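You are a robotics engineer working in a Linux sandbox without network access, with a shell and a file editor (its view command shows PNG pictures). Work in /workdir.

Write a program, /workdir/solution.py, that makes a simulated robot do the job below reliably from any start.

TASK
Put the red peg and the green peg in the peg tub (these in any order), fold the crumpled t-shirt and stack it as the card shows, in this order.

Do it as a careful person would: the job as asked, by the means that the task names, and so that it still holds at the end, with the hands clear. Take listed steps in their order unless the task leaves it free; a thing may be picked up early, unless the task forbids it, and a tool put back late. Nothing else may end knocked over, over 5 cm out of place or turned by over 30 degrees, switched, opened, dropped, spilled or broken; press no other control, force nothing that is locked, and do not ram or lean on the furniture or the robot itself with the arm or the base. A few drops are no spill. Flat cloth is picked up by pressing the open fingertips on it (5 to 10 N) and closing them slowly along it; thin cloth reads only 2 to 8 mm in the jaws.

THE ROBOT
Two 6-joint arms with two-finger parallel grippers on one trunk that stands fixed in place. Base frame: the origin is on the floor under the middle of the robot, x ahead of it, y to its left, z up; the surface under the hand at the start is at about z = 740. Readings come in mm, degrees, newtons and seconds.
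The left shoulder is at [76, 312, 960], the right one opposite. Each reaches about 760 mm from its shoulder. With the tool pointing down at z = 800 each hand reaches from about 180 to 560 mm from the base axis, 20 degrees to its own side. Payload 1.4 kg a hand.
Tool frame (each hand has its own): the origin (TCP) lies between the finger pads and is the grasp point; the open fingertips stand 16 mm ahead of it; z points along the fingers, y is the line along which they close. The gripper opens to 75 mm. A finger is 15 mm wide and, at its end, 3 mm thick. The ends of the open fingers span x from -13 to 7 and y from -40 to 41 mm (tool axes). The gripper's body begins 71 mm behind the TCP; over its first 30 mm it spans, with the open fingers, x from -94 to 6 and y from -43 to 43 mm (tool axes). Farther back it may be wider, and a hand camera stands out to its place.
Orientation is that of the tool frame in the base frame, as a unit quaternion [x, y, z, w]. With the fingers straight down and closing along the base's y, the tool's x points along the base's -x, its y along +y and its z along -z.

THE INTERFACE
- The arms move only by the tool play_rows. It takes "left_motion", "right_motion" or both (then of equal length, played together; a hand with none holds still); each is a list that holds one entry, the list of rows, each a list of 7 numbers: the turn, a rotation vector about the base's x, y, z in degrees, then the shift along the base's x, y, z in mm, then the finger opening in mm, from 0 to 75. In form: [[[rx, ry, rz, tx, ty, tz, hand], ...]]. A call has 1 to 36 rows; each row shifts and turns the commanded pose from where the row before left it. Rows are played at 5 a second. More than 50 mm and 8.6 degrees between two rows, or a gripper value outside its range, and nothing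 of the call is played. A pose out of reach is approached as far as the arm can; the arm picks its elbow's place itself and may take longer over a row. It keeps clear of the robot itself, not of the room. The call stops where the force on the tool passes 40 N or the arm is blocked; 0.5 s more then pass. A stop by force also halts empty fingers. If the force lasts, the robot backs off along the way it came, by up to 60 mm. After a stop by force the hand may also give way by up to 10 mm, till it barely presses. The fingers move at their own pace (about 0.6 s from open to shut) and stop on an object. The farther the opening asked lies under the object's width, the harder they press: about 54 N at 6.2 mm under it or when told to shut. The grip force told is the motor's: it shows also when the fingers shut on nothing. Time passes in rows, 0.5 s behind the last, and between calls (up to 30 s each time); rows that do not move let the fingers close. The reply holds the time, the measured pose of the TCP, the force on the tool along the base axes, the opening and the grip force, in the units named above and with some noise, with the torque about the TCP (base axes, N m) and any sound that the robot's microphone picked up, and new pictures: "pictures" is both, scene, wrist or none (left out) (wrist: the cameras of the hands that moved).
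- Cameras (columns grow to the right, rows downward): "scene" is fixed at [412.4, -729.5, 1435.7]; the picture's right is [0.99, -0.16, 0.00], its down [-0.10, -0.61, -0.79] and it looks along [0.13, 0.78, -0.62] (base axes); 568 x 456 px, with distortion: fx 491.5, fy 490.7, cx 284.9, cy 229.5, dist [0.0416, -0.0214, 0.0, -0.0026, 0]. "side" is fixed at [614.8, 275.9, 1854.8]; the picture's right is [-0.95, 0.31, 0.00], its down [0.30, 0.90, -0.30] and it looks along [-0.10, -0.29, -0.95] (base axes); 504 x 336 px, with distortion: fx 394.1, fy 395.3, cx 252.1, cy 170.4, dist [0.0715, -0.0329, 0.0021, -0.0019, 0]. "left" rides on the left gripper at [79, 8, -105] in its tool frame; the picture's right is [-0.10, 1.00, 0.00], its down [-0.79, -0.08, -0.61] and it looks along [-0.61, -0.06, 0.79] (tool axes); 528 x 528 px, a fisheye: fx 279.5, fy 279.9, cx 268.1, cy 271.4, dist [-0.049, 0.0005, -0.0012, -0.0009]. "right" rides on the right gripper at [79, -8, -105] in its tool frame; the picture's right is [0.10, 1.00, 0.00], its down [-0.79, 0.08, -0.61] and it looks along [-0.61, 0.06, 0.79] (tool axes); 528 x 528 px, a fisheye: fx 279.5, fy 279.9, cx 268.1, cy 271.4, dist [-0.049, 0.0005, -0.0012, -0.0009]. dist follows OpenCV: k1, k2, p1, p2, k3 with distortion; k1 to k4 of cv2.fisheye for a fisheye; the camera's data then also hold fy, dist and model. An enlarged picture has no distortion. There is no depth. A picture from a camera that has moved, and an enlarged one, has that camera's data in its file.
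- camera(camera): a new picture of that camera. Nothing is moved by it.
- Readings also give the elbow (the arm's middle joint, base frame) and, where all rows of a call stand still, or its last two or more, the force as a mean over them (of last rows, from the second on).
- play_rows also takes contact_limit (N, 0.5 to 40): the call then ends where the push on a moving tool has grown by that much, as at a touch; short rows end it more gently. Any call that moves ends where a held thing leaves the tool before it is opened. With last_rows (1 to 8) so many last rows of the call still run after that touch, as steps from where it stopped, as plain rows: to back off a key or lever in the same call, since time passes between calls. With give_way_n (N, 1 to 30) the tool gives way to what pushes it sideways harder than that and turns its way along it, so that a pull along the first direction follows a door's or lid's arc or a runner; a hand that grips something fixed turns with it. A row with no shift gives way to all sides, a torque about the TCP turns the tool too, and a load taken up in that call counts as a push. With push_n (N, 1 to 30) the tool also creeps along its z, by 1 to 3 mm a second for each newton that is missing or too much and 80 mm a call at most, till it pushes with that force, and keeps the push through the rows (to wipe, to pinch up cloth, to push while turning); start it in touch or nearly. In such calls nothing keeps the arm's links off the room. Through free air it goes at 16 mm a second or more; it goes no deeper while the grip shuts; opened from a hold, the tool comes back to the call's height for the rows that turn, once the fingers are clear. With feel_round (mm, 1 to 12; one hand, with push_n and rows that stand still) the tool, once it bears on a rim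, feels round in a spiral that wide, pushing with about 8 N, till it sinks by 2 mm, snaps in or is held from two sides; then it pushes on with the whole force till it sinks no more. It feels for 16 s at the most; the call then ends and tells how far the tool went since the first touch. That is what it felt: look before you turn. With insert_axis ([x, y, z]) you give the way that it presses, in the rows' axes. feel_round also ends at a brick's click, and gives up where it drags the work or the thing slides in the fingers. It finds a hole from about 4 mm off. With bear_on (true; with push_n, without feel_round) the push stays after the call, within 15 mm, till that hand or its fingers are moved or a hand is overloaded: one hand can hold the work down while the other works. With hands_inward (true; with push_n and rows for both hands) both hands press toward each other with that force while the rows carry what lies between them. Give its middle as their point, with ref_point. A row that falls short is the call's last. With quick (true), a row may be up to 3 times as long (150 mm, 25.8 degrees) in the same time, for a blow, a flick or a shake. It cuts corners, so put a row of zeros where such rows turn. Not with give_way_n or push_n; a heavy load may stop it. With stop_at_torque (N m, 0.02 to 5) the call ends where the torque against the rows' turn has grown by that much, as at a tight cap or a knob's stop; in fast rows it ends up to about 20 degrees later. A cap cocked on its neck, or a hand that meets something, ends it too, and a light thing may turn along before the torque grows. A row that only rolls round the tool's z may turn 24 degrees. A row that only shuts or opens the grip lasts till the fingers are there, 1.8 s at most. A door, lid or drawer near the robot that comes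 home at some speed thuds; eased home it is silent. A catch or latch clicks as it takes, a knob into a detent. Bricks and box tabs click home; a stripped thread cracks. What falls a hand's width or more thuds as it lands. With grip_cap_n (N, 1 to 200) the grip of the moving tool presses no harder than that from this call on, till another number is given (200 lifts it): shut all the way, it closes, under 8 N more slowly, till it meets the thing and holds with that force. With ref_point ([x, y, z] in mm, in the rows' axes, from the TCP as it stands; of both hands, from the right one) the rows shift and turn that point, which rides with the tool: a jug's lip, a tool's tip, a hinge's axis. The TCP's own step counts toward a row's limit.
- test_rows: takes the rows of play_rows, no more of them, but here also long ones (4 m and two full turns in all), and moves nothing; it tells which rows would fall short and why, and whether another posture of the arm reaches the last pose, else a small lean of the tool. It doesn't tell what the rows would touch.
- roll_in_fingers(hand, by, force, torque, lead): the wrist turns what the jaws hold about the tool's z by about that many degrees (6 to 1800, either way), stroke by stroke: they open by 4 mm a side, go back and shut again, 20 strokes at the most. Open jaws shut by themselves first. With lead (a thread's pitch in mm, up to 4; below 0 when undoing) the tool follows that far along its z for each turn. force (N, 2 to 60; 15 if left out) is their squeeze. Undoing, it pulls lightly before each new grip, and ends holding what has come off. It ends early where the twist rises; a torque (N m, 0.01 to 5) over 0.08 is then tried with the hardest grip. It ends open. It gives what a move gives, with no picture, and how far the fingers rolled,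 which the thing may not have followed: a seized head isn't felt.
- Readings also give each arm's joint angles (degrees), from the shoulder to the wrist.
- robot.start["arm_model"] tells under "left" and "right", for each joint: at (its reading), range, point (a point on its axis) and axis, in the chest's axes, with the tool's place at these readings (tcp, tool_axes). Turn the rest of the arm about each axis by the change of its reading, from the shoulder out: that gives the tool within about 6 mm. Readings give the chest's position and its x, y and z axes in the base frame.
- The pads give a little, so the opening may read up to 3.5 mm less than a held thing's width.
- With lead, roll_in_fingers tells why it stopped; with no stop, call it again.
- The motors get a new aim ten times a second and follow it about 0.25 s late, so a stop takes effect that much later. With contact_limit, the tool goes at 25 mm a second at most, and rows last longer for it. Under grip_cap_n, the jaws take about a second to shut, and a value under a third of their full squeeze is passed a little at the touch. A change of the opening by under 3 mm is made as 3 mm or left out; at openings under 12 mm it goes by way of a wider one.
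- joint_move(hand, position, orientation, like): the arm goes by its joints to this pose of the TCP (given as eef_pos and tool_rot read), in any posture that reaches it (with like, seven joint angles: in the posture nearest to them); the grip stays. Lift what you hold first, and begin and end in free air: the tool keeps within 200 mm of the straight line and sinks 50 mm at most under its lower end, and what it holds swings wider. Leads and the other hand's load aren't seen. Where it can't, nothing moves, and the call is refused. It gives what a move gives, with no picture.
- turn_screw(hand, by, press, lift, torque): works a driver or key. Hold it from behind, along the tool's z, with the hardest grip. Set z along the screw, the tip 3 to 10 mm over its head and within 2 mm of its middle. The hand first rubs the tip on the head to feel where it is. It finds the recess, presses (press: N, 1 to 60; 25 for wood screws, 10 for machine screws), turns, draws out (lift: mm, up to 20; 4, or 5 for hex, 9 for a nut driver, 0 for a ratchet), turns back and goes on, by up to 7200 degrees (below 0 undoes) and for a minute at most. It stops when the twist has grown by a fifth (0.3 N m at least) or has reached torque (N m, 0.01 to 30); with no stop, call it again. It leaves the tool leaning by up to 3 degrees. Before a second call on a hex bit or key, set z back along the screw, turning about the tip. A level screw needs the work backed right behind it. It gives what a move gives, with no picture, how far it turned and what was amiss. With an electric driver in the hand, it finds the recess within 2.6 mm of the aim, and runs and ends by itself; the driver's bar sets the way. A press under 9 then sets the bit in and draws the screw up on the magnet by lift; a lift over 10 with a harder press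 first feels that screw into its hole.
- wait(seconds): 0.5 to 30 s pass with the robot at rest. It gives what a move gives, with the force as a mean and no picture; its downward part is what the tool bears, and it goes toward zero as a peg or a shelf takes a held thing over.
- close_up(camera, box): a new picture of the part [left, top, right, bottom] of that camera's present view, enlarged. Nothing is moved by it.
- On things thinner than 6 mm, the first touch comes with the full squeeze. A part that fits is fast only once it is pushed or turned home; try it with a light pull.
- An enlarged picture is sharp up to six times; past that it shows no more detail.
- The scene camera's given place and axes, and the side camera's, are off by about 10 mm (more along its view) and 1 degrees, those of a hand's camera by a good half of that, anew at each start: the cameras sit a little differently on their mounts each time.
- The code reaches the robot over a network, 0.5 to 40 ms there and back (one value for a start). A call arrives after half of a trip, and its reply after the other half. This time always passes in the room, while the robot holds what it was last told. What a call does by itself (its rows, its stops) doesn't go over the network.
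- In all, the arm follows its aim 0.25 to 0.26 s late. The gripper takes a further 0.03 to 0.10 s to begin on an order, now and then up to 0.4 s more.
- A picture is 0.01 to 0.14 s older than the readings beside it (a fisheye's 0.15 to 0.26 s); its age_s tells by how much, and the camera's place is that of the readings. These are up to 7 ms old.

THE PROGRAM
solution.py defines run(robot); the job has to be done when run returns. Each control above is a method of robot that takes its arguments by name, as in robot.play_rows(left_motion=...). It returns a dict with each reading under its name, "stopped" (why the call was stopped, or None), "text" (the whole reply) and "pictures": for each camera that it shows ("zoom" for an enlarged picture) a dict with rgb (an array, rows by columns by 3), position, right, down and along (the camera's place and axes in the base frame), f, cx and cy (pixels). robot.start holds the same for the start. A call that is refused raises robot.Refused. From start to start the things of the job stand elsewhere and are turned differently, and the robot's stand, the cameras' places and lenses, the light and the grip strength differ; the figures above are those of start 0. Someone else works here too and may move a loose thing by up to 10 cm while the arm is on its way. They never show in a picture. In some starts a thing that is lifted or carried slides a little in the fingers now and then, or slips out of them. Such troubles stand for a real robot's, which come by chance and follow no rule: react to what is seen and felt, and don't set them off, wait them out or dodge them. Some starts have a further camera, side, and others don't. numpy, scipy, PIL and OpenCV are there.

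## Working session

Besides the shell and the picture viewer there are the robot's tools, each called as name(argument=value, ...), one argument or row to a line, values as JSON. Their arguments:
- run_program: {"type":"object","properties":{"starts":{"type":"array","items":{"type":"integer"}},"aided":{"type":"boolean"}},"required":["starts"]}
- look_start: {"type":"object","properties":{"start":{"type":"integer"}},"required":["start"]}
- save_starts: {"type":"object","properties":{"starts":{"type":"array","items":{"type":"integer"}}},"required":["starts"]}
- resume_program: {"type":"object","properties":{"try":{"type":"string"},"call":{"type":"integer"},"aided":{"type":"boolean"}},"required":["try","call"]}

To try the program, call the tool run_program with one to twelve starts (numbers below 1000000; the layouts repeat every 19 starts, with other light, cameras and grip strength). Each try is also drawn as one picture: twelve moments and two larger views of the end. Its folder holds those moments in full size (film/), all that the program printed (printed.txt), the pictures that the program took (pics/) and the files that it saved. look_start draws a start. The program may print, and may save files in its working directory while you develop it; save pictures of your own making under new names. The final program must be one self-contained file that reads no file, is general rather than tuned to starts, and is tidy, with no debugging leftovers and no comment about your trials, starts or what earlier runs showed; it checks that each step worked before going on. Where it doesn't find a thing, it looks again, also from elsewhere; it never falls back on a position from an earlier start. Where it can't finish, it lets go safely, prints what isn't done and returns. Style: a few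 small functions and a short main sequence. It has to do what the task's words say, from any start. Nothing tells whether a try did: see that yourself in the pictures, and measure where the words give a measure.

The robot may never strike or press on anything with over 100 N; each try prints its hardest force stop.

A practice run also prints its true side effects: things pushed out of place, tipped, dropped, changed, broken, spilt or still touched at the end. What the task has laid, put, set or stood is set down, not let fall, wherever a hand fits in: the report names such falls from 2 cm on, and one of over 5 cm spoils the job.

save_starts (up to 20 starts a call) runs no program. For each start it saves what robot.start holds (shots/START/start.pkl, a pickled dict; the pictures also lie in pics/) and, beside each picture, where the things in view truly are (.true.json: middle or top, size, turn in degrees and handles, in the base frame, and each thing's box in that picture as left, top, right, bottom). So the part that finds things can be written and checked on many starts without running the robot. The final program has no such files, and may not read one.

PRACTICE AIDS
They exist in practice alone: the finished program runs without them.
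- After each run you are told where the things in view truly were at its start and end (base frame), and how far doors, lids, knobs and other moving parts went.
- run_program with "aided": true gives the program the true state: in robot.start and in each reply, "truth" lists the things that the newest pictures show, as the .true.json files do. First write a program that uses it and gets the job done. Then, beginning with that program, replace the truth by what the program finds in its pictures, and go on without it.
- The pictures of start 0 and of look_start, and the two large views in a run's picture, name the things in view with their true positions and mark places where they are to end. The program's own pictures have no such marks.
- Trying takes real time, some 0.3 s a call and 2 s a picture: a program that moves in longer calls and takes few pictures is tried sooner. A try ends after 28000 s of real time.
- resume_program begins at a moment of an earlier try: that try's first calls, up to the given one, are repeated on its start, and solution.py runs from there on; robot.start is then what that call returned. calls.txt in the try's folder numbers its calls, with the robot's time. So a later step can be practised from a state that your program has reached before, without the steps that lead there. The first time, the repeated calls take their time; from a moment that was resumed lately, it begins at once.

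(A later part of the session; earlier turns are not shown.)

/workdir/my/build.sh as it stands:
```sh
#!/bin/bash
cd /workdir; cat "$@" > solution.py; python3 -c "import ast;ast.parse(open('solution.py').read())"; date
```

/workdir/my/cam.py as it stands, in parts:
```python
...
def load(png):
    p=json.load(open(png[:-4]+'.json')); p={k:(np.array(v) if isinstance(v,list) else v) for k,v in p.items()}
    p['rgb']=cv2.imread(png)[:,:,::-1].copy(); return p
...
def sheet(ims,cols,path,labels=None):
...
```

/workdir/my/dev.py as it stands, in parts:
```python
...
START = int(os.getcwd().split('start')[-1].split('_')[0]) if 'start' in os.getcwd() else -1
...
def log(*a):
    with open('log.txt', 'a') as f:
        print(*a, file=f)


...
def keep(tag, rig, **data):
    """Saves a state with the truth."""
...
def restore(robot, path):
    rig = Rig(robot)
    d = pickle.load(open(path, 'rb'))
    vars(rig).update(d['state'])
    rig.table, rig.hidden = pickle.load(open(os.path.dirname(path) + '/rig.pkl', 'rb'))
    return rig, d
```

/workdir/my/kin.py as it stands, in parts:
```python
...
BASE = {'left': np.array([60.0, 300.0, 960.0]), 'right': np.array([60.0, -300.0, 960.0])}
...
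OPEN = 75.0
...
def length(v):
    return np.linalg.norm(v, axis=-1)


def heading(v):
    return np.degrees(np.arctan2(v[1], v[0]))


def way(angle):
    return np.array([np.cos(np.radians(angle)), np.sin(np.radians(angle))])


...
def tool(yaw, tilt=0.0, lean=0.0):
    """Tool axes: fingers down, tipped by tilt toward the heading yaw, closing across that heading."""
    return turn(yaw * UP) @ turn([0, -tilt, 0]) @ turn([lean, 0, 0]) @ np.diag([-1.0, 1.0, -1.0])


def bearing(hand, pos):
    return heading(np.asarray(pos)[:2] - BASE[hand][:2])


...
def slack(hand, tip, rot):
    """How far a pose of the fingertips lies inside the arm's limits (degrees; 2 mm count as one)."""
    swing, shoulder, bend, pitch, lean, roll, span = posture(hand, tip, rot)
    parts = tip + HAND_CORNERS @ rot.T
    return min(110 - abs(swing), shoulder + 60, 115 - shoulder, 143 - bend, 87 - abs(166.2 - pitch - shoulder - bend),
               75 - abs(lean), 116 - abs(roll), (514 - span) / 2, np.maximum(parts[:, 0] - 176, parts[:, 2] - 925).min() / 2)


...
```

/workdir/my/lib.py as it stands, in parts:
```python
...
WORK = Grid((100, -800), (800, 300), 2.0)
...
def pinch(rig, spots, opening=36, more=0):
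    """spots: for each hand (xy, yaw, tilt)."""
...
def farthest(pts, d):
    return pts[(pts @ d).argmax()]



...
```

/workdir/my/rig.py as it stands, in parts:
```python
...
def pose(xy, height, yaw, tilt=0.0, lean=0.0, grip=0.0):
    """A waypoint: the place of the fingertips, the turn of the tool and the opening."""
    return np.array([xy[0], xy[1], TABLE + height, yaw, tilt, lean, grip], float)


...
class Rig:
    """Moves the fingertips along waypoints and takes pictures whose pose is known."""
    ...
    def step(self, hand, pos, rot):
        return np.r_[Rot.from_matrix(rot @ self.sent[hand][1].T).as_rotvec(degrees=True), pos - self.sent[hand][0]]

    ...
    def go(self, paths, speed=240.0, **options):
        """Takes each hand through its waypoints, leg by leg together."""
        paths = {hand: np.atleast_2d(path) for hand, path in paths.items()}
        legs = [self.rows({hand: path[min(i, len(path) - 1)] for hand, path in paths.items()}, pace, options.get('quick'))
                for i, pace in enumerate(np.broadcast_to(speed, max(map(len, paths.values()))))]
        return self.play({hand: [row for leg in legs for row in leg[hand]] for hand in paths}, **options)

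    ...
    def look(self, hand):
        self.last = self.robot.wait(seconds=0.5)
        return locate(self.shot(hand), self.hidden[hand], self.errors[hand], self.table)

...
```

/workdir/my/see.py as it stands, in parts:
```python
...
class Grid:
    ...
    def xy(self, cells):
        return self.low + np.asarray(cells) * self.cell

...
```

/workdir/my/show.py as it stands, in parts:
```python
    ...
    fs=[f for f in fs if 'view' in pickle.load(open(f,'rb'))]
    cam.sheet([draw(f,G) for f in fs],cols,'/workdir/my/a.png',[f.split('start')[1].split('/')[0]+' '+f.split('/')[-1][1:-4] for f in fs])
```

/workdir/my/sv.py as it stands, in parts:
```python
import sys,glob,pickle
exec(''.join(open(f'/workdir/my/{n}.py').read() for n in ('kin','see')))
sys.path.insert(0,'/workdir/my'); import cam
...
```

```bash
cd /workdir && cat runs/019_start*/log.txt | cut -c1-220
```

```text
  [2.1|2] l [330 199 961] e[ 0 -1  1  0  0  0] F[ 2 -2  0] w75.0 f0 r [ 330 -304  959] e[ 0 -4 -1  0  0  0] F[-1 -1  0] w75.0 f0
heading 90 [410. -82.] [250. -82.]
  left 0 8 [(60, 24), (90, 0), (90, 24), (120, 24)]
  left 0 32 [(60, 0)]
  left -30 8 [(60, 24), (90, 0), (90, 24), (120, 24)]
  left -30 32 []
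  left -60 8 [(60, 24), (90, -24), (90, 24), (120, 24)]
  left -60 32 [(30, -24), (60, 24), (90, 24)]
  left -90 8 [(60, 24), (90, 24)]
  left -90 32 [(60, 0), (60, 24), (90, 0), (90, 24), (120, 24)]
  left -150 0 [(0, -24), (90, 0)]
  left -150 32 [(60, 24), (90, 0), (90, 24), (120, 24)]
heading 105 [395.4 -70.9] [ 240.8 -112.3]
  left 0 0 [(30, 0), (60, 0), (60, 24), (90, 24)]
  left 0 32 []
  left -30 32 [(60, 24)]
  left -30 4 [(30, 0), (60, 0), (60, 24), (90, 24)]
  left -60 32 [(60, 24), (90, 24)]
  left -60 4 [(60, 0), (60, 24), (90, 24)]
  left -90 32 [(60, 24), (90, 24)]
  left -90 4 [(60, -24), (60, 24), (90, 24)]
  left -180 0 [(60, 24)]
  left -180 32 [(30, 0), (60, 0), (60, 24), (90, 24)]
  left -150 0 [(60, 24)]
  left -150 32 [(30, 0), (60, 0), (60, 24), (90, 24)]
  [2.2|2] l [331 198 962] e[ 1 -2  2  0 -1  0] F[-6  3 -3] w75.1 f0 r [ 329 -299  960] e[-1  1  0  0  0  0] F[-2  0  0] w75.1 f0
heading 120 [375.3 -60.4] [ 236.7 -140.4]
  left 0 0 [(60, 24)]
  left 0 32 []
  left -30 0 [(60, 24)]
  left -30 32 [(60, 24)]
  left -60 0 [(30, 0), (60, 0), (60, 24)]
  left -60 32 [(60, -24), (60, 24)]
  left -90 0 [(60, 0), (60, 24)]
  left -90 32 [(60, 0), (60, 24), (-30, -24)]
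  left -180 0 [(60, 24)]
  left -180 32 [(30, 0), (60, 0), (60, 24)]
  left -150 0 [(60, 24)]
  left -150 32 [(0, -24), (30, 0), (60, 0), (60, 24), (-30, -24)]
heading 135 [355.1 -61.9] [ 241.9 -175.1]
  left 0 0 [(0, -24), (0, 0), (60, 24)]
  left 0 32 [(-30, -24)]
  left -30 0 [(0, 0), (30, 0), (60, 24)]
  left -30 32 []
  left -60 0 [(0, 0), (30, 0), (60, 24)]
  left -60 32 [(60, 24)]
  left -90 0 [(60, 24)]
  left -90 32 [(60, 24), (-30, -24)]
  left -180 0 [(30, -24), (-30, -24)]
  left -180 32 [(0, 0), (30, 0), (60, 24)]
  left -150 0 [(60, 24)]
  left -150 32 [(0, 0), (30, 0), (60, 24)]
  [1.6|1] l [330 202 958] e[ 0  2 -2  0  0  0] F[-5  2 -2] w75.2 f0 r [ 330 -300  959] e[ 0  0 -1  0  0  0] F[-4  0 -2] w75.2 f0 the left forearm leant on something, up to 4 N
heading 150 [320.4 -66.7] [ 240.4 -205.3]
  left 0 0 [(0, 0)]
  left 0 32 []
  left -30 0 [(0, 0), (30, -24), (30, 0)]
  left -30 32 [(0, 0), (-30, -24)]
  left -60 0 [(0, 0), (30, -24), (30, 0)]
  left -60 32 [(30, 0)]
  left -90 0 [(30, 0), (-30, -24)]
  left -90 32 []
  left -180 0 []
  left -180 32 [(0, 0), (30, 0)]
  left -150 0 []
  left -150 32 [(0, 0), (30, 0), (-30, -24)]
heading 180 [252. -70.] [ 252. -230.]
  left -30 32 []
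  left -30 -12 [(0, 0), (30, 24), (-30, 0)]
  left -60 0 [(30, 24)]
  left -60 32 [(-30, 0)]
  left -90 -8 [(30, 24)]
  left -90 32 []
  left -180 0 [(30, 24)]
  left -180 32 [(0, 0), (30, 24), (-30, 0)]
  left -150 0 [(30, 24)]
  left -150 32 [(0, 0), (30, 24), (-30, -24), (-30, 0)]
  [2.1|2] l [329 201 960] e[-1  1  0  0  0  0] F[-6  3 -4] w75.2 f0 r [ 328 -299  959] e[-2  1 -1  0  0  0] F[-3  0 -2] w75.2 f0
heading 90 [ 410. -142.] [ 250. -142.]
  left 0 24 [(0, -24), (60, 0)]
  left 0 32 []
  left -30 32 [(60, -24), (-30, -24)]
  left -30 20 [(90, 24)]
  left -60 32 [(90, -24), (90, 24), (120, 24)]
  left -60 20 [(60, -24), (90, 24)]
  left -90 24 [(90, 24), (120, 24)]
  left -90 32 [(60, 0), (90, 0), (90, 24), (120, 24)]
heading 120 [ 375.3 -120.4] [ 236.7 -200.4]
  left 0 8 [(30, 0), (60, 0)]
  left 0 32 []
  left -30 32 []
  left -30 12 [(60, 0)]
  left -60 32 []
  left -60 12 [(60, 0)]
  left -90 32 [(60, 0)]
  left -90 12 []
  left -180 0 [(60, -24)]
  left -180 32 [(30, 0), (60, 0)]
  left -150 32 [(30, 0), (60, 0)]
  left -150 12 []
```

```bash
cd /workdir && cat > my/e11.py <<'EOF'


def side_view(rig, tag):
    r = rig.robot.camera(camera='scene')
    rig.last['truth'] = r['truth']
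    keep(tag, rig)


def run(robot):
    rig, d = restore(robot, '/workdir/runs/018_start16/k02_sleeve.pkl')
    pts = WORK.xy(np.argwhere(d['mask']))
    v, u = way(90), way(180)
    far, near = farthest(pts, way(25)), farthest(pts, way(160))
    l, r = far + 12 * way(-125), near + 12 * way(-30)
    log(far, near)
    pinch(rig, {'left': (l, -35, 8), 'right': (r, 60, 24)}, 40)
    gap = length(l - r) - 8
    mid = (l + r) / 2
    side = heading(l - r)

    def both(c, h, turned, tilt=0):
        return {'left': pose(c + gap / 2 * way(side + turned), h, -35 + turned, 8 * tilt), 'right': pose(c - gap / 2 * way(side + turned), h, 60 + turned, 24 * tilt)}

    def path(*steps):
        return {hand: [both(np.array(s[0], float), *s[1:])[hand] for s in steps] for hand in BASE}

    y = 130
    t = 90 - side
    rig.go(path((mid + (0, -25), 80, 0, 1), (mid + (10, -90), 300, 25, 1), (mid + (20, -90), 440, 55, 0.5), ((420, y - 100), 440, t), ((425, y), 440, t)), 200)
    rig.last = robot.wait(seconds=0.6)
    side_view(rig, 'hang')
    rig.go(path(((425, y), 400, t), ((225, y), 205, t)), 150)
    side_view(rig, 'mid')
    rig.go(path(((235, y), 175, t), ((340, y), 115, t), ((410, y), 55, t), ((425, y), 30, t)), 130)
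    side_view(rig, 'down')
    ends = {hand: rig.aim[hand].copy() for hand in BASE}
    rig.go({hand: [p + (0, 0, 1, 0, 0, 0, 30), p + (30, 0, 8, 0, 0, 0, 30), p + (35, 0, 100, 0, 0, 0, 30)] for hand, p in ends.items()}, [5.1, 80, 220])
    rig.go({'left': pose((300, 420), 220, 0, grip=OPEN), 'right': pose((400, 60), 230, 50, grip=OPEN)}, 450, quick=True)
    view = rig.look('right')
    rig.last['truth'] = robot.camera(camera='scene')['truth']
    keep('laid', rig, view=view)
EOF
my/build.sh my/kin.py my/see.py my/rig.py my/dev.py my/lib.py my/e11.py
```

```text
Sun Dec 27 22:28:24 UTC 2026
```

resume_program(
  try="018_start16",
  call=131,
  aided=true,
)

```text
start 16: the program ran to its end; ended at 215 s after 14 calls; force stops 0; side effects: none; picture: runs/020_start16/film.png
truly, at the start (base frame, mm): red peg middle [516.0, 502.0, 747.0], turned -102.0 degrees; peg tub top [601.0, 369.0, 744.0], turned -85.0 degrees; green peg middle [550.0, 220.0, 747.0], turned -38.0 degrees; yellow t-shirt middle [496.0, 47.0, 768.0], its own corners (two of the hem, then the upper outer ends) [[495.0, -10.0, 741.0], [404.0, 62.0, 742.0], [402.0, 55.0, 742.0], [548.0, 42.0, 741.0]], the middle of its top edge [531.0, 113.0, 745.0], 19% lying open; folded yellow t-shirt middle [335.0, 381.0, 771.0], turned -87.0 degrees; folded yellow t-shirt middle [348.0, 375.0, 750.0], turned -89.0 degrees
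truly, at the end (base frame, mm): red peg middle [516.0, 502.0, 747.0], turned -102.0 degrees; peg tub top [601.0, 369.0, 744.0], turned -85.0 degrees; green peg middle [550.0, 220.0, 747.0], turned -38.0 degrees; yellow t-shirt middle [351.0, -244.0, 749.0], its own corners (two of the hem, then the upper outer ends) [[415.0, -461.0, 747.0], [279.0, -468.0, 757.0], [346.0, -141.0, 756.0], [339.0, -131.0, 758.0]], the middle of its top edge [332.0, -46.0, 742.0], 51% lying open; folded yellow t-shirt middle [348.0, 375.0, 750.0], turned -89.0 degrees; folded yellow t-shirt middle [335.0, 381.0, 771.0], turned -87.0 degrees; folding card middle [787.0, 205.0, 873.0], turned -85.0 degrees
```

```bash
cd /workdir && cat runs/020_start16/log.txt | cut -c1-300; cat > my/pics.py <<'EOF'
import sys,glob,cv2; sys.path.insert(0,'/workdir/my'); import cam
fs=[f for p in sys.argv[3:] for f in sorted(glob.glob(p))]
cam.sheet([cv2.resize(cv2.imread(f)[:,:,::-1],None,fx=float(sys.argv[1]),fy=float(sys.argv[1]),interpolation=cv2.INTER_AREA) for f in fs],int(sys.argv[2]),'/workdir/my/a.png',[f.split('start')[-1].replace('/pics/',' ')[:-4] for f in fs])
EOF
ls runs/020_start16/pics/*.png; python3 my/pics.py 1 3 'runs/020_start16/pics/*.png'
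```

```text
[450. -68.] [296. -48.]
pinch {'left': (array([443.1, -77.8]), -35, 8), 'right': (array([306.4, -54. ]), 60, 24)}
  [206.4|231] l [399   1 897] e[-41  77  18   8   9   1] F[-6  6 -3] w47.0 f0 r [304 -86 926] e[ -1 -30  45  -9   2  15] F[ 1 -1  3] w47.3 f0 left hand out of reach, approached as far as the arm can: row 4 (row 4: the arm would meet the other arm; short by 14.0 mm and 0.0 degrees) stops so far: 1
  [207.6|233] l [401  -1 893] e[-41  76 166   3   4   1] F[-2  2  0] w40.1 f0 r [306 -79 889] e[  1 -23 160  -7   1  11] F[1 1 1] w40.3 f0 left hand out of reach, approached as far as the arm can: row 1 (row 1: the arm would meet the other arm; short by 32.0 mm and 0.0 degrees) stops so far: 1
  [209.0|235] l [436 -89 833] e[  17 -284 -345   39   -1  -91] F[ 3 -2  1] w0.0 f42 r [311 -80 819] e[-110 -142 -359   27   55  -84] F[0 0 1] w0.0 f39 left hand out of reach, approached as far as the arm can: row 4 (row 4: the arm would meet the other arm; short by 18.0 mm and 2.0 degrees) stops so 
## 1 hang t=210.2 open 0.51 top 785.0 [[415, -461, 747], [279, -468, 757], [346, -141, 756], [339, -131, 758], [332, -46, 742]]
  [211.0|239] l [433 -71 847] e[ 205 -264  -99    4  -16  -92] F[ 9 -8  1] w0.0 f41 r [315 -75 830] e[  88 -146 -116   23    8  -95] F[ 0 -2 -1] w0.0 f39 right hand out of reach, approached as far as the arm can: row 1 (row 1: the arm would meet the other arm; short by 11.0 mm and 3.0 degrees) stops
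## 2 mid t=211.0 open 0.51 top 785.0 [[415, -461, 747], [279, -468, 757], [346, -141, 756], [339, -131, 758], [332, -46, 742]]
  [211.9|242] l [417 -39 853] e[ -12 -234   82    5  -13  -83] F[ 7 -7  1] w0.0 f42 r [304 -65 837] e[-123 -135   66   18    9  -86] F[-3 -4  0] w0.0 f39 left hand out of reach, approached as far as the arm can: row 2 (row 2: the arm would meet the other arm; short by 13.0 mm and 4.0 degrees) right 
## 3 down t=211.9 open 0.51 top 785.0 [[415, -461, 747], [279, -468, 757], [346, -141, 756], [339, -131, 758], [332, -46, 742]]
  [212.8|244] l [417 -41 857] e[-33  -3 -95   6   6   0] F[ 1 -1  0] w30.0 f0 r [306 -64 838] e[-33   1 -99   0   0   0] F[0 0 0] w30.0 f0 stops so far: 2 stopped in row 2 (left hand): the arm was blocked (arm near the other arm); the commanded pose is now the measured one
  [214.0|245] l [416 -40 854] e[ 112 -459 -106   -3  -12  -19] F[ 1 -1  0] w37.0 f0 r [306 -64 838] e[ -92 -126 -132    1    1   23] F[0 0 0] w37.0 f0 left hand out of reach, approached as far as the arm can: row 1 (row 1: the arm would meet the other arm; short by 79.0 mm and 4.0 degrees) right han
## 4 laid t=215.1 open 0.51 top 785.0 [[415, -461, 747], [279, -468, 757], [346, -141, 756], [339, -131, 758], [332, -46, 742]]
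runs/020_start16/pics/160_scene.png
runs/020_start16/pics/165_scene.png
runs/020_start16/pics/167_scene.png
runs/020_start16/pics/169_scene.png
runs/020_start16/pics/173_right.png
runs/020_start16/pics/174_scene.png
```

View /workdir/my/a.png

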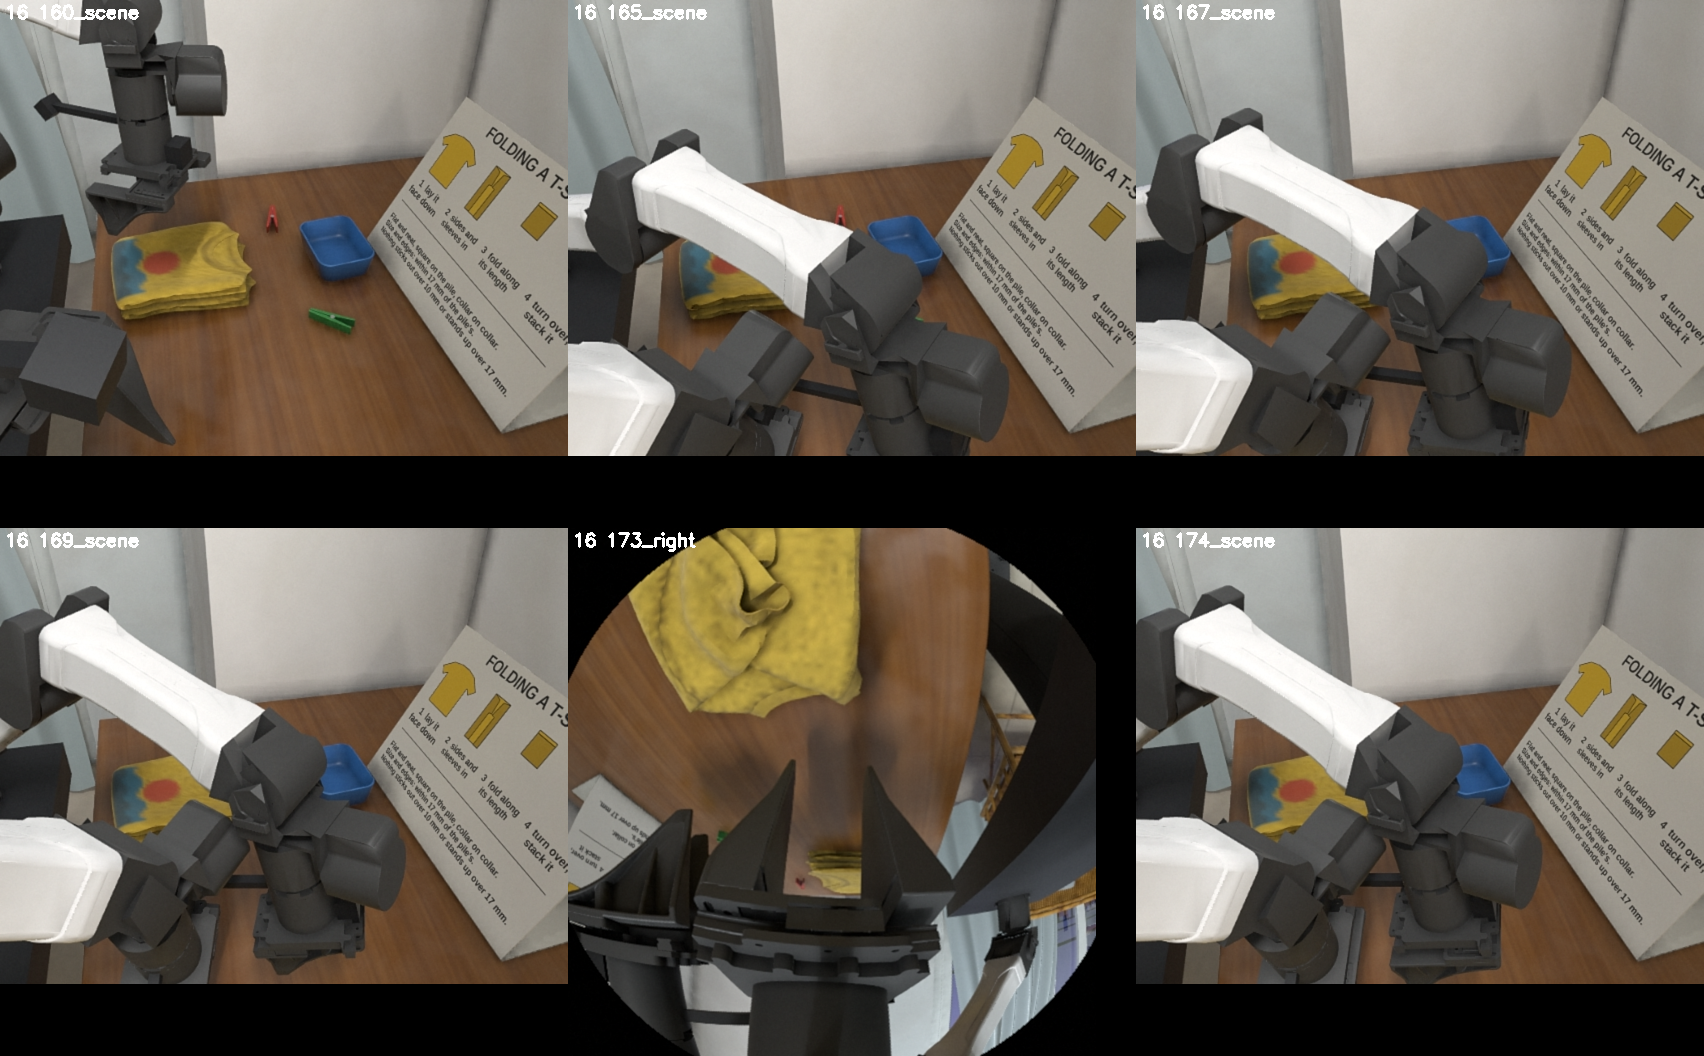

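```bash
cd /workdir
cat > my/e12.py <<'EOF'


def run(robot):
    import re
    rig = Rig(robot)
    rig.go({'left': pose((330, 200), 220, -30, grip=OPEN), 'right': pose((330, -300), 220, 30, grip=OPEN)})
    rng = np.random.default_rng(START)
    out = []
    while len(out) < 260:
        h = rng.choice([10, 60, 250, 420])
        l = np.array([rng.uniform(240, 520), rng.uniform(-170, 260)])
        d = way(rng.uniform(-200, 10))
        L = pose(l, h, bearing('left', l) + rng.uniform(-112, 112), rng.uniform(-25, 40), grip=36)
        yaw, tilt, dh = bearing('right', l + 160 * d) + rng.uniform(-112, 112), rng.uniform(-25, 40), rng.choice([0, 0, 0, 60, -60]) if h > 100 else 0
        far = rng.choice([300, 360])
        Rs = [pose(l + k * d, h + dh, yaw, tilt, grip=36) for k in np.arange(far, 60, -9)]
        ok = lambda hand, p: slack(hand, p[:3], tool(*p[3:6])) >= 2.5
        if not ok('left', L) or not all(ok('right', p) for p in Rs[:-8:4]):
            continue
        Rs = Rs[:next((i for i, p in enumerate(Rs) if not ok('right', p)), len(Rs))][:34]
        rows = {}
        for hand, ps in (('left', [L] * len(Rs)), ('right', Rs)):
            kept, rows[hand] = rig.sent[hand], []
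            for q in ps:
                order = rig.order(hand, q)
                rows[hand].append([*rig.step(hand, *order), q[6]])
                rig.sent[hand] = order
            rig.sent[hand] = kept
        try:
            text = robot.test_rows(**{h + '_motion': [np.array(x).tolist()] for h, x in rows.items()})['text']
        except robot.Refused as e:
            text = 'refused ' + str(e)
        out.append((L, Rs, text))
    pickle.dump(out, open('coll.pkl', 'wb'))
EOF
my/build.sh my/kin.py my/see.py my/rig.py my/dev.py my/lib.py my/e12.py
```

```text
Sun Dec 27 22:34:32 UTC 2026
```

run_program(
  starts=[0,1,3,4],
)

```text
start 0: the program ran to its end; ended at 18 s after 261 calls; force stops 0; side effects: none; picture: runs/021_start0/film.png
truly, at the start (base frame, mm): red peg middle [528.0, 279.0, 747.0], turned -81.0 degrees; peg tub top [612.0, 145.0, 744.0], turned -69.0 degrees; green peg middle [588.0, 2.0, 747.0], turned -97.0 degrees; yellow t-shirt middle [423.0, -103.0, 768.0], its own corners (two of the hem, then the upper outer ends) [[411.0, -158.0, 741.0], [335.0, -71.0, 742.0], [332.0, -78.0, 742.0], [473.0, -118.0, 741.0]], the middle of its top edge [469.0, -44.0, 745.0], 19% lying open; folded yellow t-shirt middle [338.0, 155.0, 771.0], turned -91.0 degrees; folded yellow t-shirt middle [348.0, 145.0, 750.0], turned -93.0 degrees; peg tub middle [612.0, 145.0, 762.0], turned -69.0 degrees
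truly, at the end (base frame, mm): red peg middle [528.0, 279.0, 747.0], turned -81.0 degrees; peg tub top [612.0, 145.0, 744.0], turned -69.0 degrees; green peg middle [588.0, 2.0, 747.0], turned -97.0 degrees; yellow t-shirt middle [423.0, -103.0, 768.0], its own corners (two of the hem, then the upper outer ends) [[411.0, -158.0, 741.0], [335.0, -71.0, 742.0], [332.0, -78.0, 742.0], [473.0, -118.0, 741.0]], the middle of its top edge [469.0, -44.0, 745.0], 19% lying open; folded yellow t-shirt middle [338.0, 155.0, 771.0], turned -91.0 degrees; folded yellow t-shirt middle [348.0, 145.0, 750.0], turned -93.0 degrees; peg tub middle [612.0, 145.0, 762.0], turned -69.0 degrees

start 1: the program ran to its end; ended at 16 s after 261 calls; force stops 0; side effects: none; picture: runs/021_start1/film.png
truly, at the start (base frame, mm): red peg middle [544.0, 384.0, 747.0], turned 161.0 degrees; peg tub top [602.0, 241.0, 744.0], turned -93.0 degrees; green peg middle [524.0, 64.0, 747.0], turned -139.0 degrees; yellow t-shirt middle [431.0, -85.0, 768.0], its own corners (two of the hem, then the upper outer ends) [[399.0, -131.0, 741.0], [363.0, -20.0, 742.0], [358.0, -26.0, 742.0], [472.0, -118.0, 741.0]], the middle of its top edge [497.0, -49.0, 745.0], 19% lying open; folded yellow t-shirt middle [289.0, 263.0, 771.0], turned -81.0 degrees; folded yellow t-shirt middle [303.0, 264.0, 750.0], turned -83.0 degrees
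truly, at the end (base frame, mm): red peg middle [544.0, 384.0, 747.0], turned 161.0 degrees; peg tub top [602.0, 241.0, 744.0], turned -93.0 degrees; green peg middle [524.0, 64.0, 747.0], turned -139.0 degrees; yellow t-shirt middle [431.0, -85.0, 768.0], its own corners (two of the hem, then the upper outer ends) [[399.0, -131.0, 741.0], [363.0, -20.0, 742.0], [358.0, -26.0, 742.0], [472.0, -118.0, 741.0]], the middle of its top edge [497.0, -49.0, 745.0], 19% lying open; folded yellow t-shirt middle [289.0, 263.0, 771.0], turned -81.0 degrees; folded yellow t-shirt middle [303.0, 264.0, 750.0], turned -83.0 degrees; peg tub middle [602.0, 241.0, 762.0], turned -93.0 degrees

start 3: the program ran to its end; ended at 18 s after 261 calls; force stops 0; side effects: none; picture: runs/021_start3/film.png
truly, at the start (base frame, mm): red peg middle [661.0, 269.0, 747.0], turned 1.0 degrees; peg tub top [607.0, 151.0, 744.0], turned -76.0 degrees; green peg middle [460.0, -35.0, 747.0], turned -133.0 degrees; yellow t-shirt middle [430.0, -224.0, 768.0], its own corners (two of the hem, then the upper outer ends) [[395.0, -268.0, 741.0], [365.0, -157.0, 742.0], [359.0, -162.0, 742.0], [469.0, -259.0, 741.0]], the middle of its top edge [497.0, -191.0, 745.0], 19% lying open; folded yellow t-shirt middle [336.0, 130.0, 771.0], turned -87.0 degrees; folded yellow t-shirt middle [349.0, 125.0, 750.0], turned -89.0 degrees
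truly, at the end (base frame, mm): red peg middle [661.0, 269.0, 747.0], turned 1.0 degrees; peg tub top [607.0, 151.0, 744.0], turned -76.0 degrees; green peg middle [460.0, -35.0, 747.0], turned -133.0 degrees; yellow t-shirt middle [430.0, -224.0, 768.0], its own corners (two of the hem, then the upper outer ends) [[395.0, -268.0, 741.0], [365.0, -157.0, 742.0], [359.0, -162.0, 742.0], [469.0, -259.0, 741.0]], the middle of its top edge [497.0, -191.0, 745.0], 19% lying open; folded yellow t-shirt middle [336.0, 130.0, 771.0], turned -87.0 degrees; folded yellow t-shirt middle [349.0, 125.0, 750.0], turned -89.0 degrees; peg tub middle [607.0, 151.0, 762.0], turned -76.0 degrees

start 4: the program ran to its end; ended at 9 s after 261 calls; force stops 0; side effects: none; picture: runs/021_start4/film.png
truly, at the start (base frame, mm): red peg middle [512.0, 42.0, 747.0], turned -105.0 degrees; peg tub top [638.0, 106.0, 744.0], turned -98.0 degrees; green peg middle [422.0, 256.0, 747.0], turned -151.0 degrees; yellow t-shirt middle [508.0, -284.0, 768.0], its own corners (two of the hem, then the upper outer ends) [[485.0, -335.0, 741.0], [429.0, -234.0, 742.0], [425.0, -240.0, 742.0], [555.0, -308.0, 741.0]], the middle of its top edge [566.0, -236.0, 745.0], 19% lying open; folded yellow t-shirt middle [330.0, 106.0, 771.0], turned -91.0 degrees; folded yellow t-shirt middle [340.0, 96.0, 750.0], turned -94.0 degrees
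truly, at the end (base frame, mm): red peg middle [512.0, 42.0, 747.0], turned -105.0 degrees; peg tub top [638.0, 106.0, 744.0], turned -98.0 degrees; green peg middle [422.0, 256.0, 747.0], turned -151.0 degrees; yellow t-shirt middle [508.0, -284.0, 768.0], its own corners (two of the hem, then the upper outer ends) [[485.0, -335.0, 741.0], [429.0, -234.0, 742.0], [425.0, -240.0, 742.0], [555.0, -308.0, 741.0]], the middle of its top edge [566.0, -236.0, 745.0], 19% lying open; folded yellow t-shirt middle [330.0, 106.0, 771.0], turned -91.0 degrees; folded yellow t-shirt middle [340.0, 96.0, 750.0], turned -94.0 degrees; peg tub middle [638.0, 106.0, 762.0], turned -98.0 degrees; folding card middle [755.0, -284.0, 873.0], turned -71.0 degrees
```

```bash
cd /workdir && python3 - <<'EOF'
import pickle,glob
D=[x for f in glob.glob('runs/021_*/coll.pkl') for x in pickle.load(open(f,'rb'))]
print(len(D))
for L,Rs,t in D[:14]: print(len(Rs),t[:330].replace('\n',' | '))
EOF
```

```text
1040
27 right hand would fall short: row 14, 15, 16, 17, 18, 19, 20, 21, 22, 23, 24, 25, 26, 27 (row 14: the arm would meet the other arm; short by 10.0 mm and 0.0 degrees; no clear posture reaches the last pose from here; it does with the tool turned by [19.0, 23.0, 0.0] degrees about the base axes)
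27 right hand would fall short: row 20, 21, 22, 23, 24, 25, 26, 27 (row 20: the arm would meet the other arm; short by 7.0 mm and 0.0 degrees; another posture of the arm reaches the last pose)
27 right hand would fall short: row 19, 20, 21, 22, 23, 24, 25, 26, 27 (row 19: the arm would meet the other arm; short by 11.0 mm and 0.0 degrees; another posture of the arm reaches the last pose)
34 right hand would fall short: row 24, 25, 26, 27, 28, 29, 30, 31, 32, 33, 34 (row 24: the arm would meet the other arm; short by 10.0 mm and 0.0 degrees; no clear posture reaches the last pose from here; it does with the tool turned by [5.0, 14.0, 1.0] degrees about the base axes)
34 right hand would fall short: row 27, 28, 29, 30, 31, 32, 33, 34 (row 27: the arm would meet the other arm; short by 11.0 mm and 0.0 degrees; another posture of the arm reaches the last pose)
34 every row is in reach
20 every row is in reach
19 right hand would fall short: row 6, 7, 8, 9, 10, 11, 12, 13, 14, 15, 16, 17, 18, 19 (row 6: the arm would meet the other arm; short by 12.0 mm and 0.0 degrees; another posture of the arm reaches the last pose)
28 every row is in reach
34 right hand would fall short: row 33, 34 (row 33: the arm would meet the other arm; short by 12.0 mm and 0.0 degrees; another posture of the arm reaches the last pose)
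27 right hand would fall short: row 22, 23, 24, 25, 26, 27 (row 22: the arm would meet the other arm; short by 10.0 mm and 0.0 degrees; another posture of the arm reaches the last pose)
30 right hand would fall short: row 30 (row 30: the arm would meet the other arm; short by 3.0 mm and 0.0 degrees; no clear posture reaches the last pose from here; it does with the tool turned by [12.0, 9.0, 0.0] degrees about the base axes)
22 right hand would fall short: row 9, 10, 11, 12, 13, 14, 15, 16, 17, 18, 19, 20, 21, 22 (row 9: the arm would meet the other arm; short by 4.0 mm and 0.0 degrees; no clear posture reaches the last pose from here)
22 right hand would fall short: row 9, 10, 11, 12, 13, 14, 15, 16, 17, 18, 19, 20, 21, 22 (row 9: the arm would meet the other arm; short by 4.0 mm and 0.0 degrees; another posture of the arm reaches the last pose)
```

```bash
cd /workdir; ls my; wc -l my/*.py
```

```text
a.png
ba.py
build.sh
cam.py
dev.py
e1.py
e10.py
e11.py
e12.py
e2.py
e3.py
e4.py
e5.py
e6.py
e7.py
e8.py
e9.py
kin.py
lib.py
maps.py
motion.py
o1
o2
pics.py
rig.py
scene0.png
scene1.png
see.py
show.py
side0.png
side1.png
sv.py
t1.py
t2.py
t3.py
t4.py
t5.py
t6.py
t7.py
t8.py
tab.py
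tops.py
   84 my/ba.py
   49 my/cam.py
   50 my/dev.py
   28 my/e1.py
   34 my/e10.py
   41 my/e11.py
   34 my/e12.py
   96 my/e2.py
   14 my/e3.py
  168 my/e4.py
   13 my/e5.py
   37 my/e6.py
   11 my/e7.py
   25 my/e8.py
   27 my/e9.py
   98 my/kin.py
  133 my/lib.py
   22 my/maps.py
  104 my/motion.py
    3 my/pics.py
  112 my/rig.py
  203 my/see.py
   21 my/show.py
    8 my/sv.py
   13 my/t1.py
   30 my/t2.py
   24 my/t3.py
   20 my/t4.py
    9 my/t5.py
   27 my/t6.py
    5 my/t7.py
   15 my/t8.py
   14 my/tab.py
   16 my/tops.py
 1588 total
```

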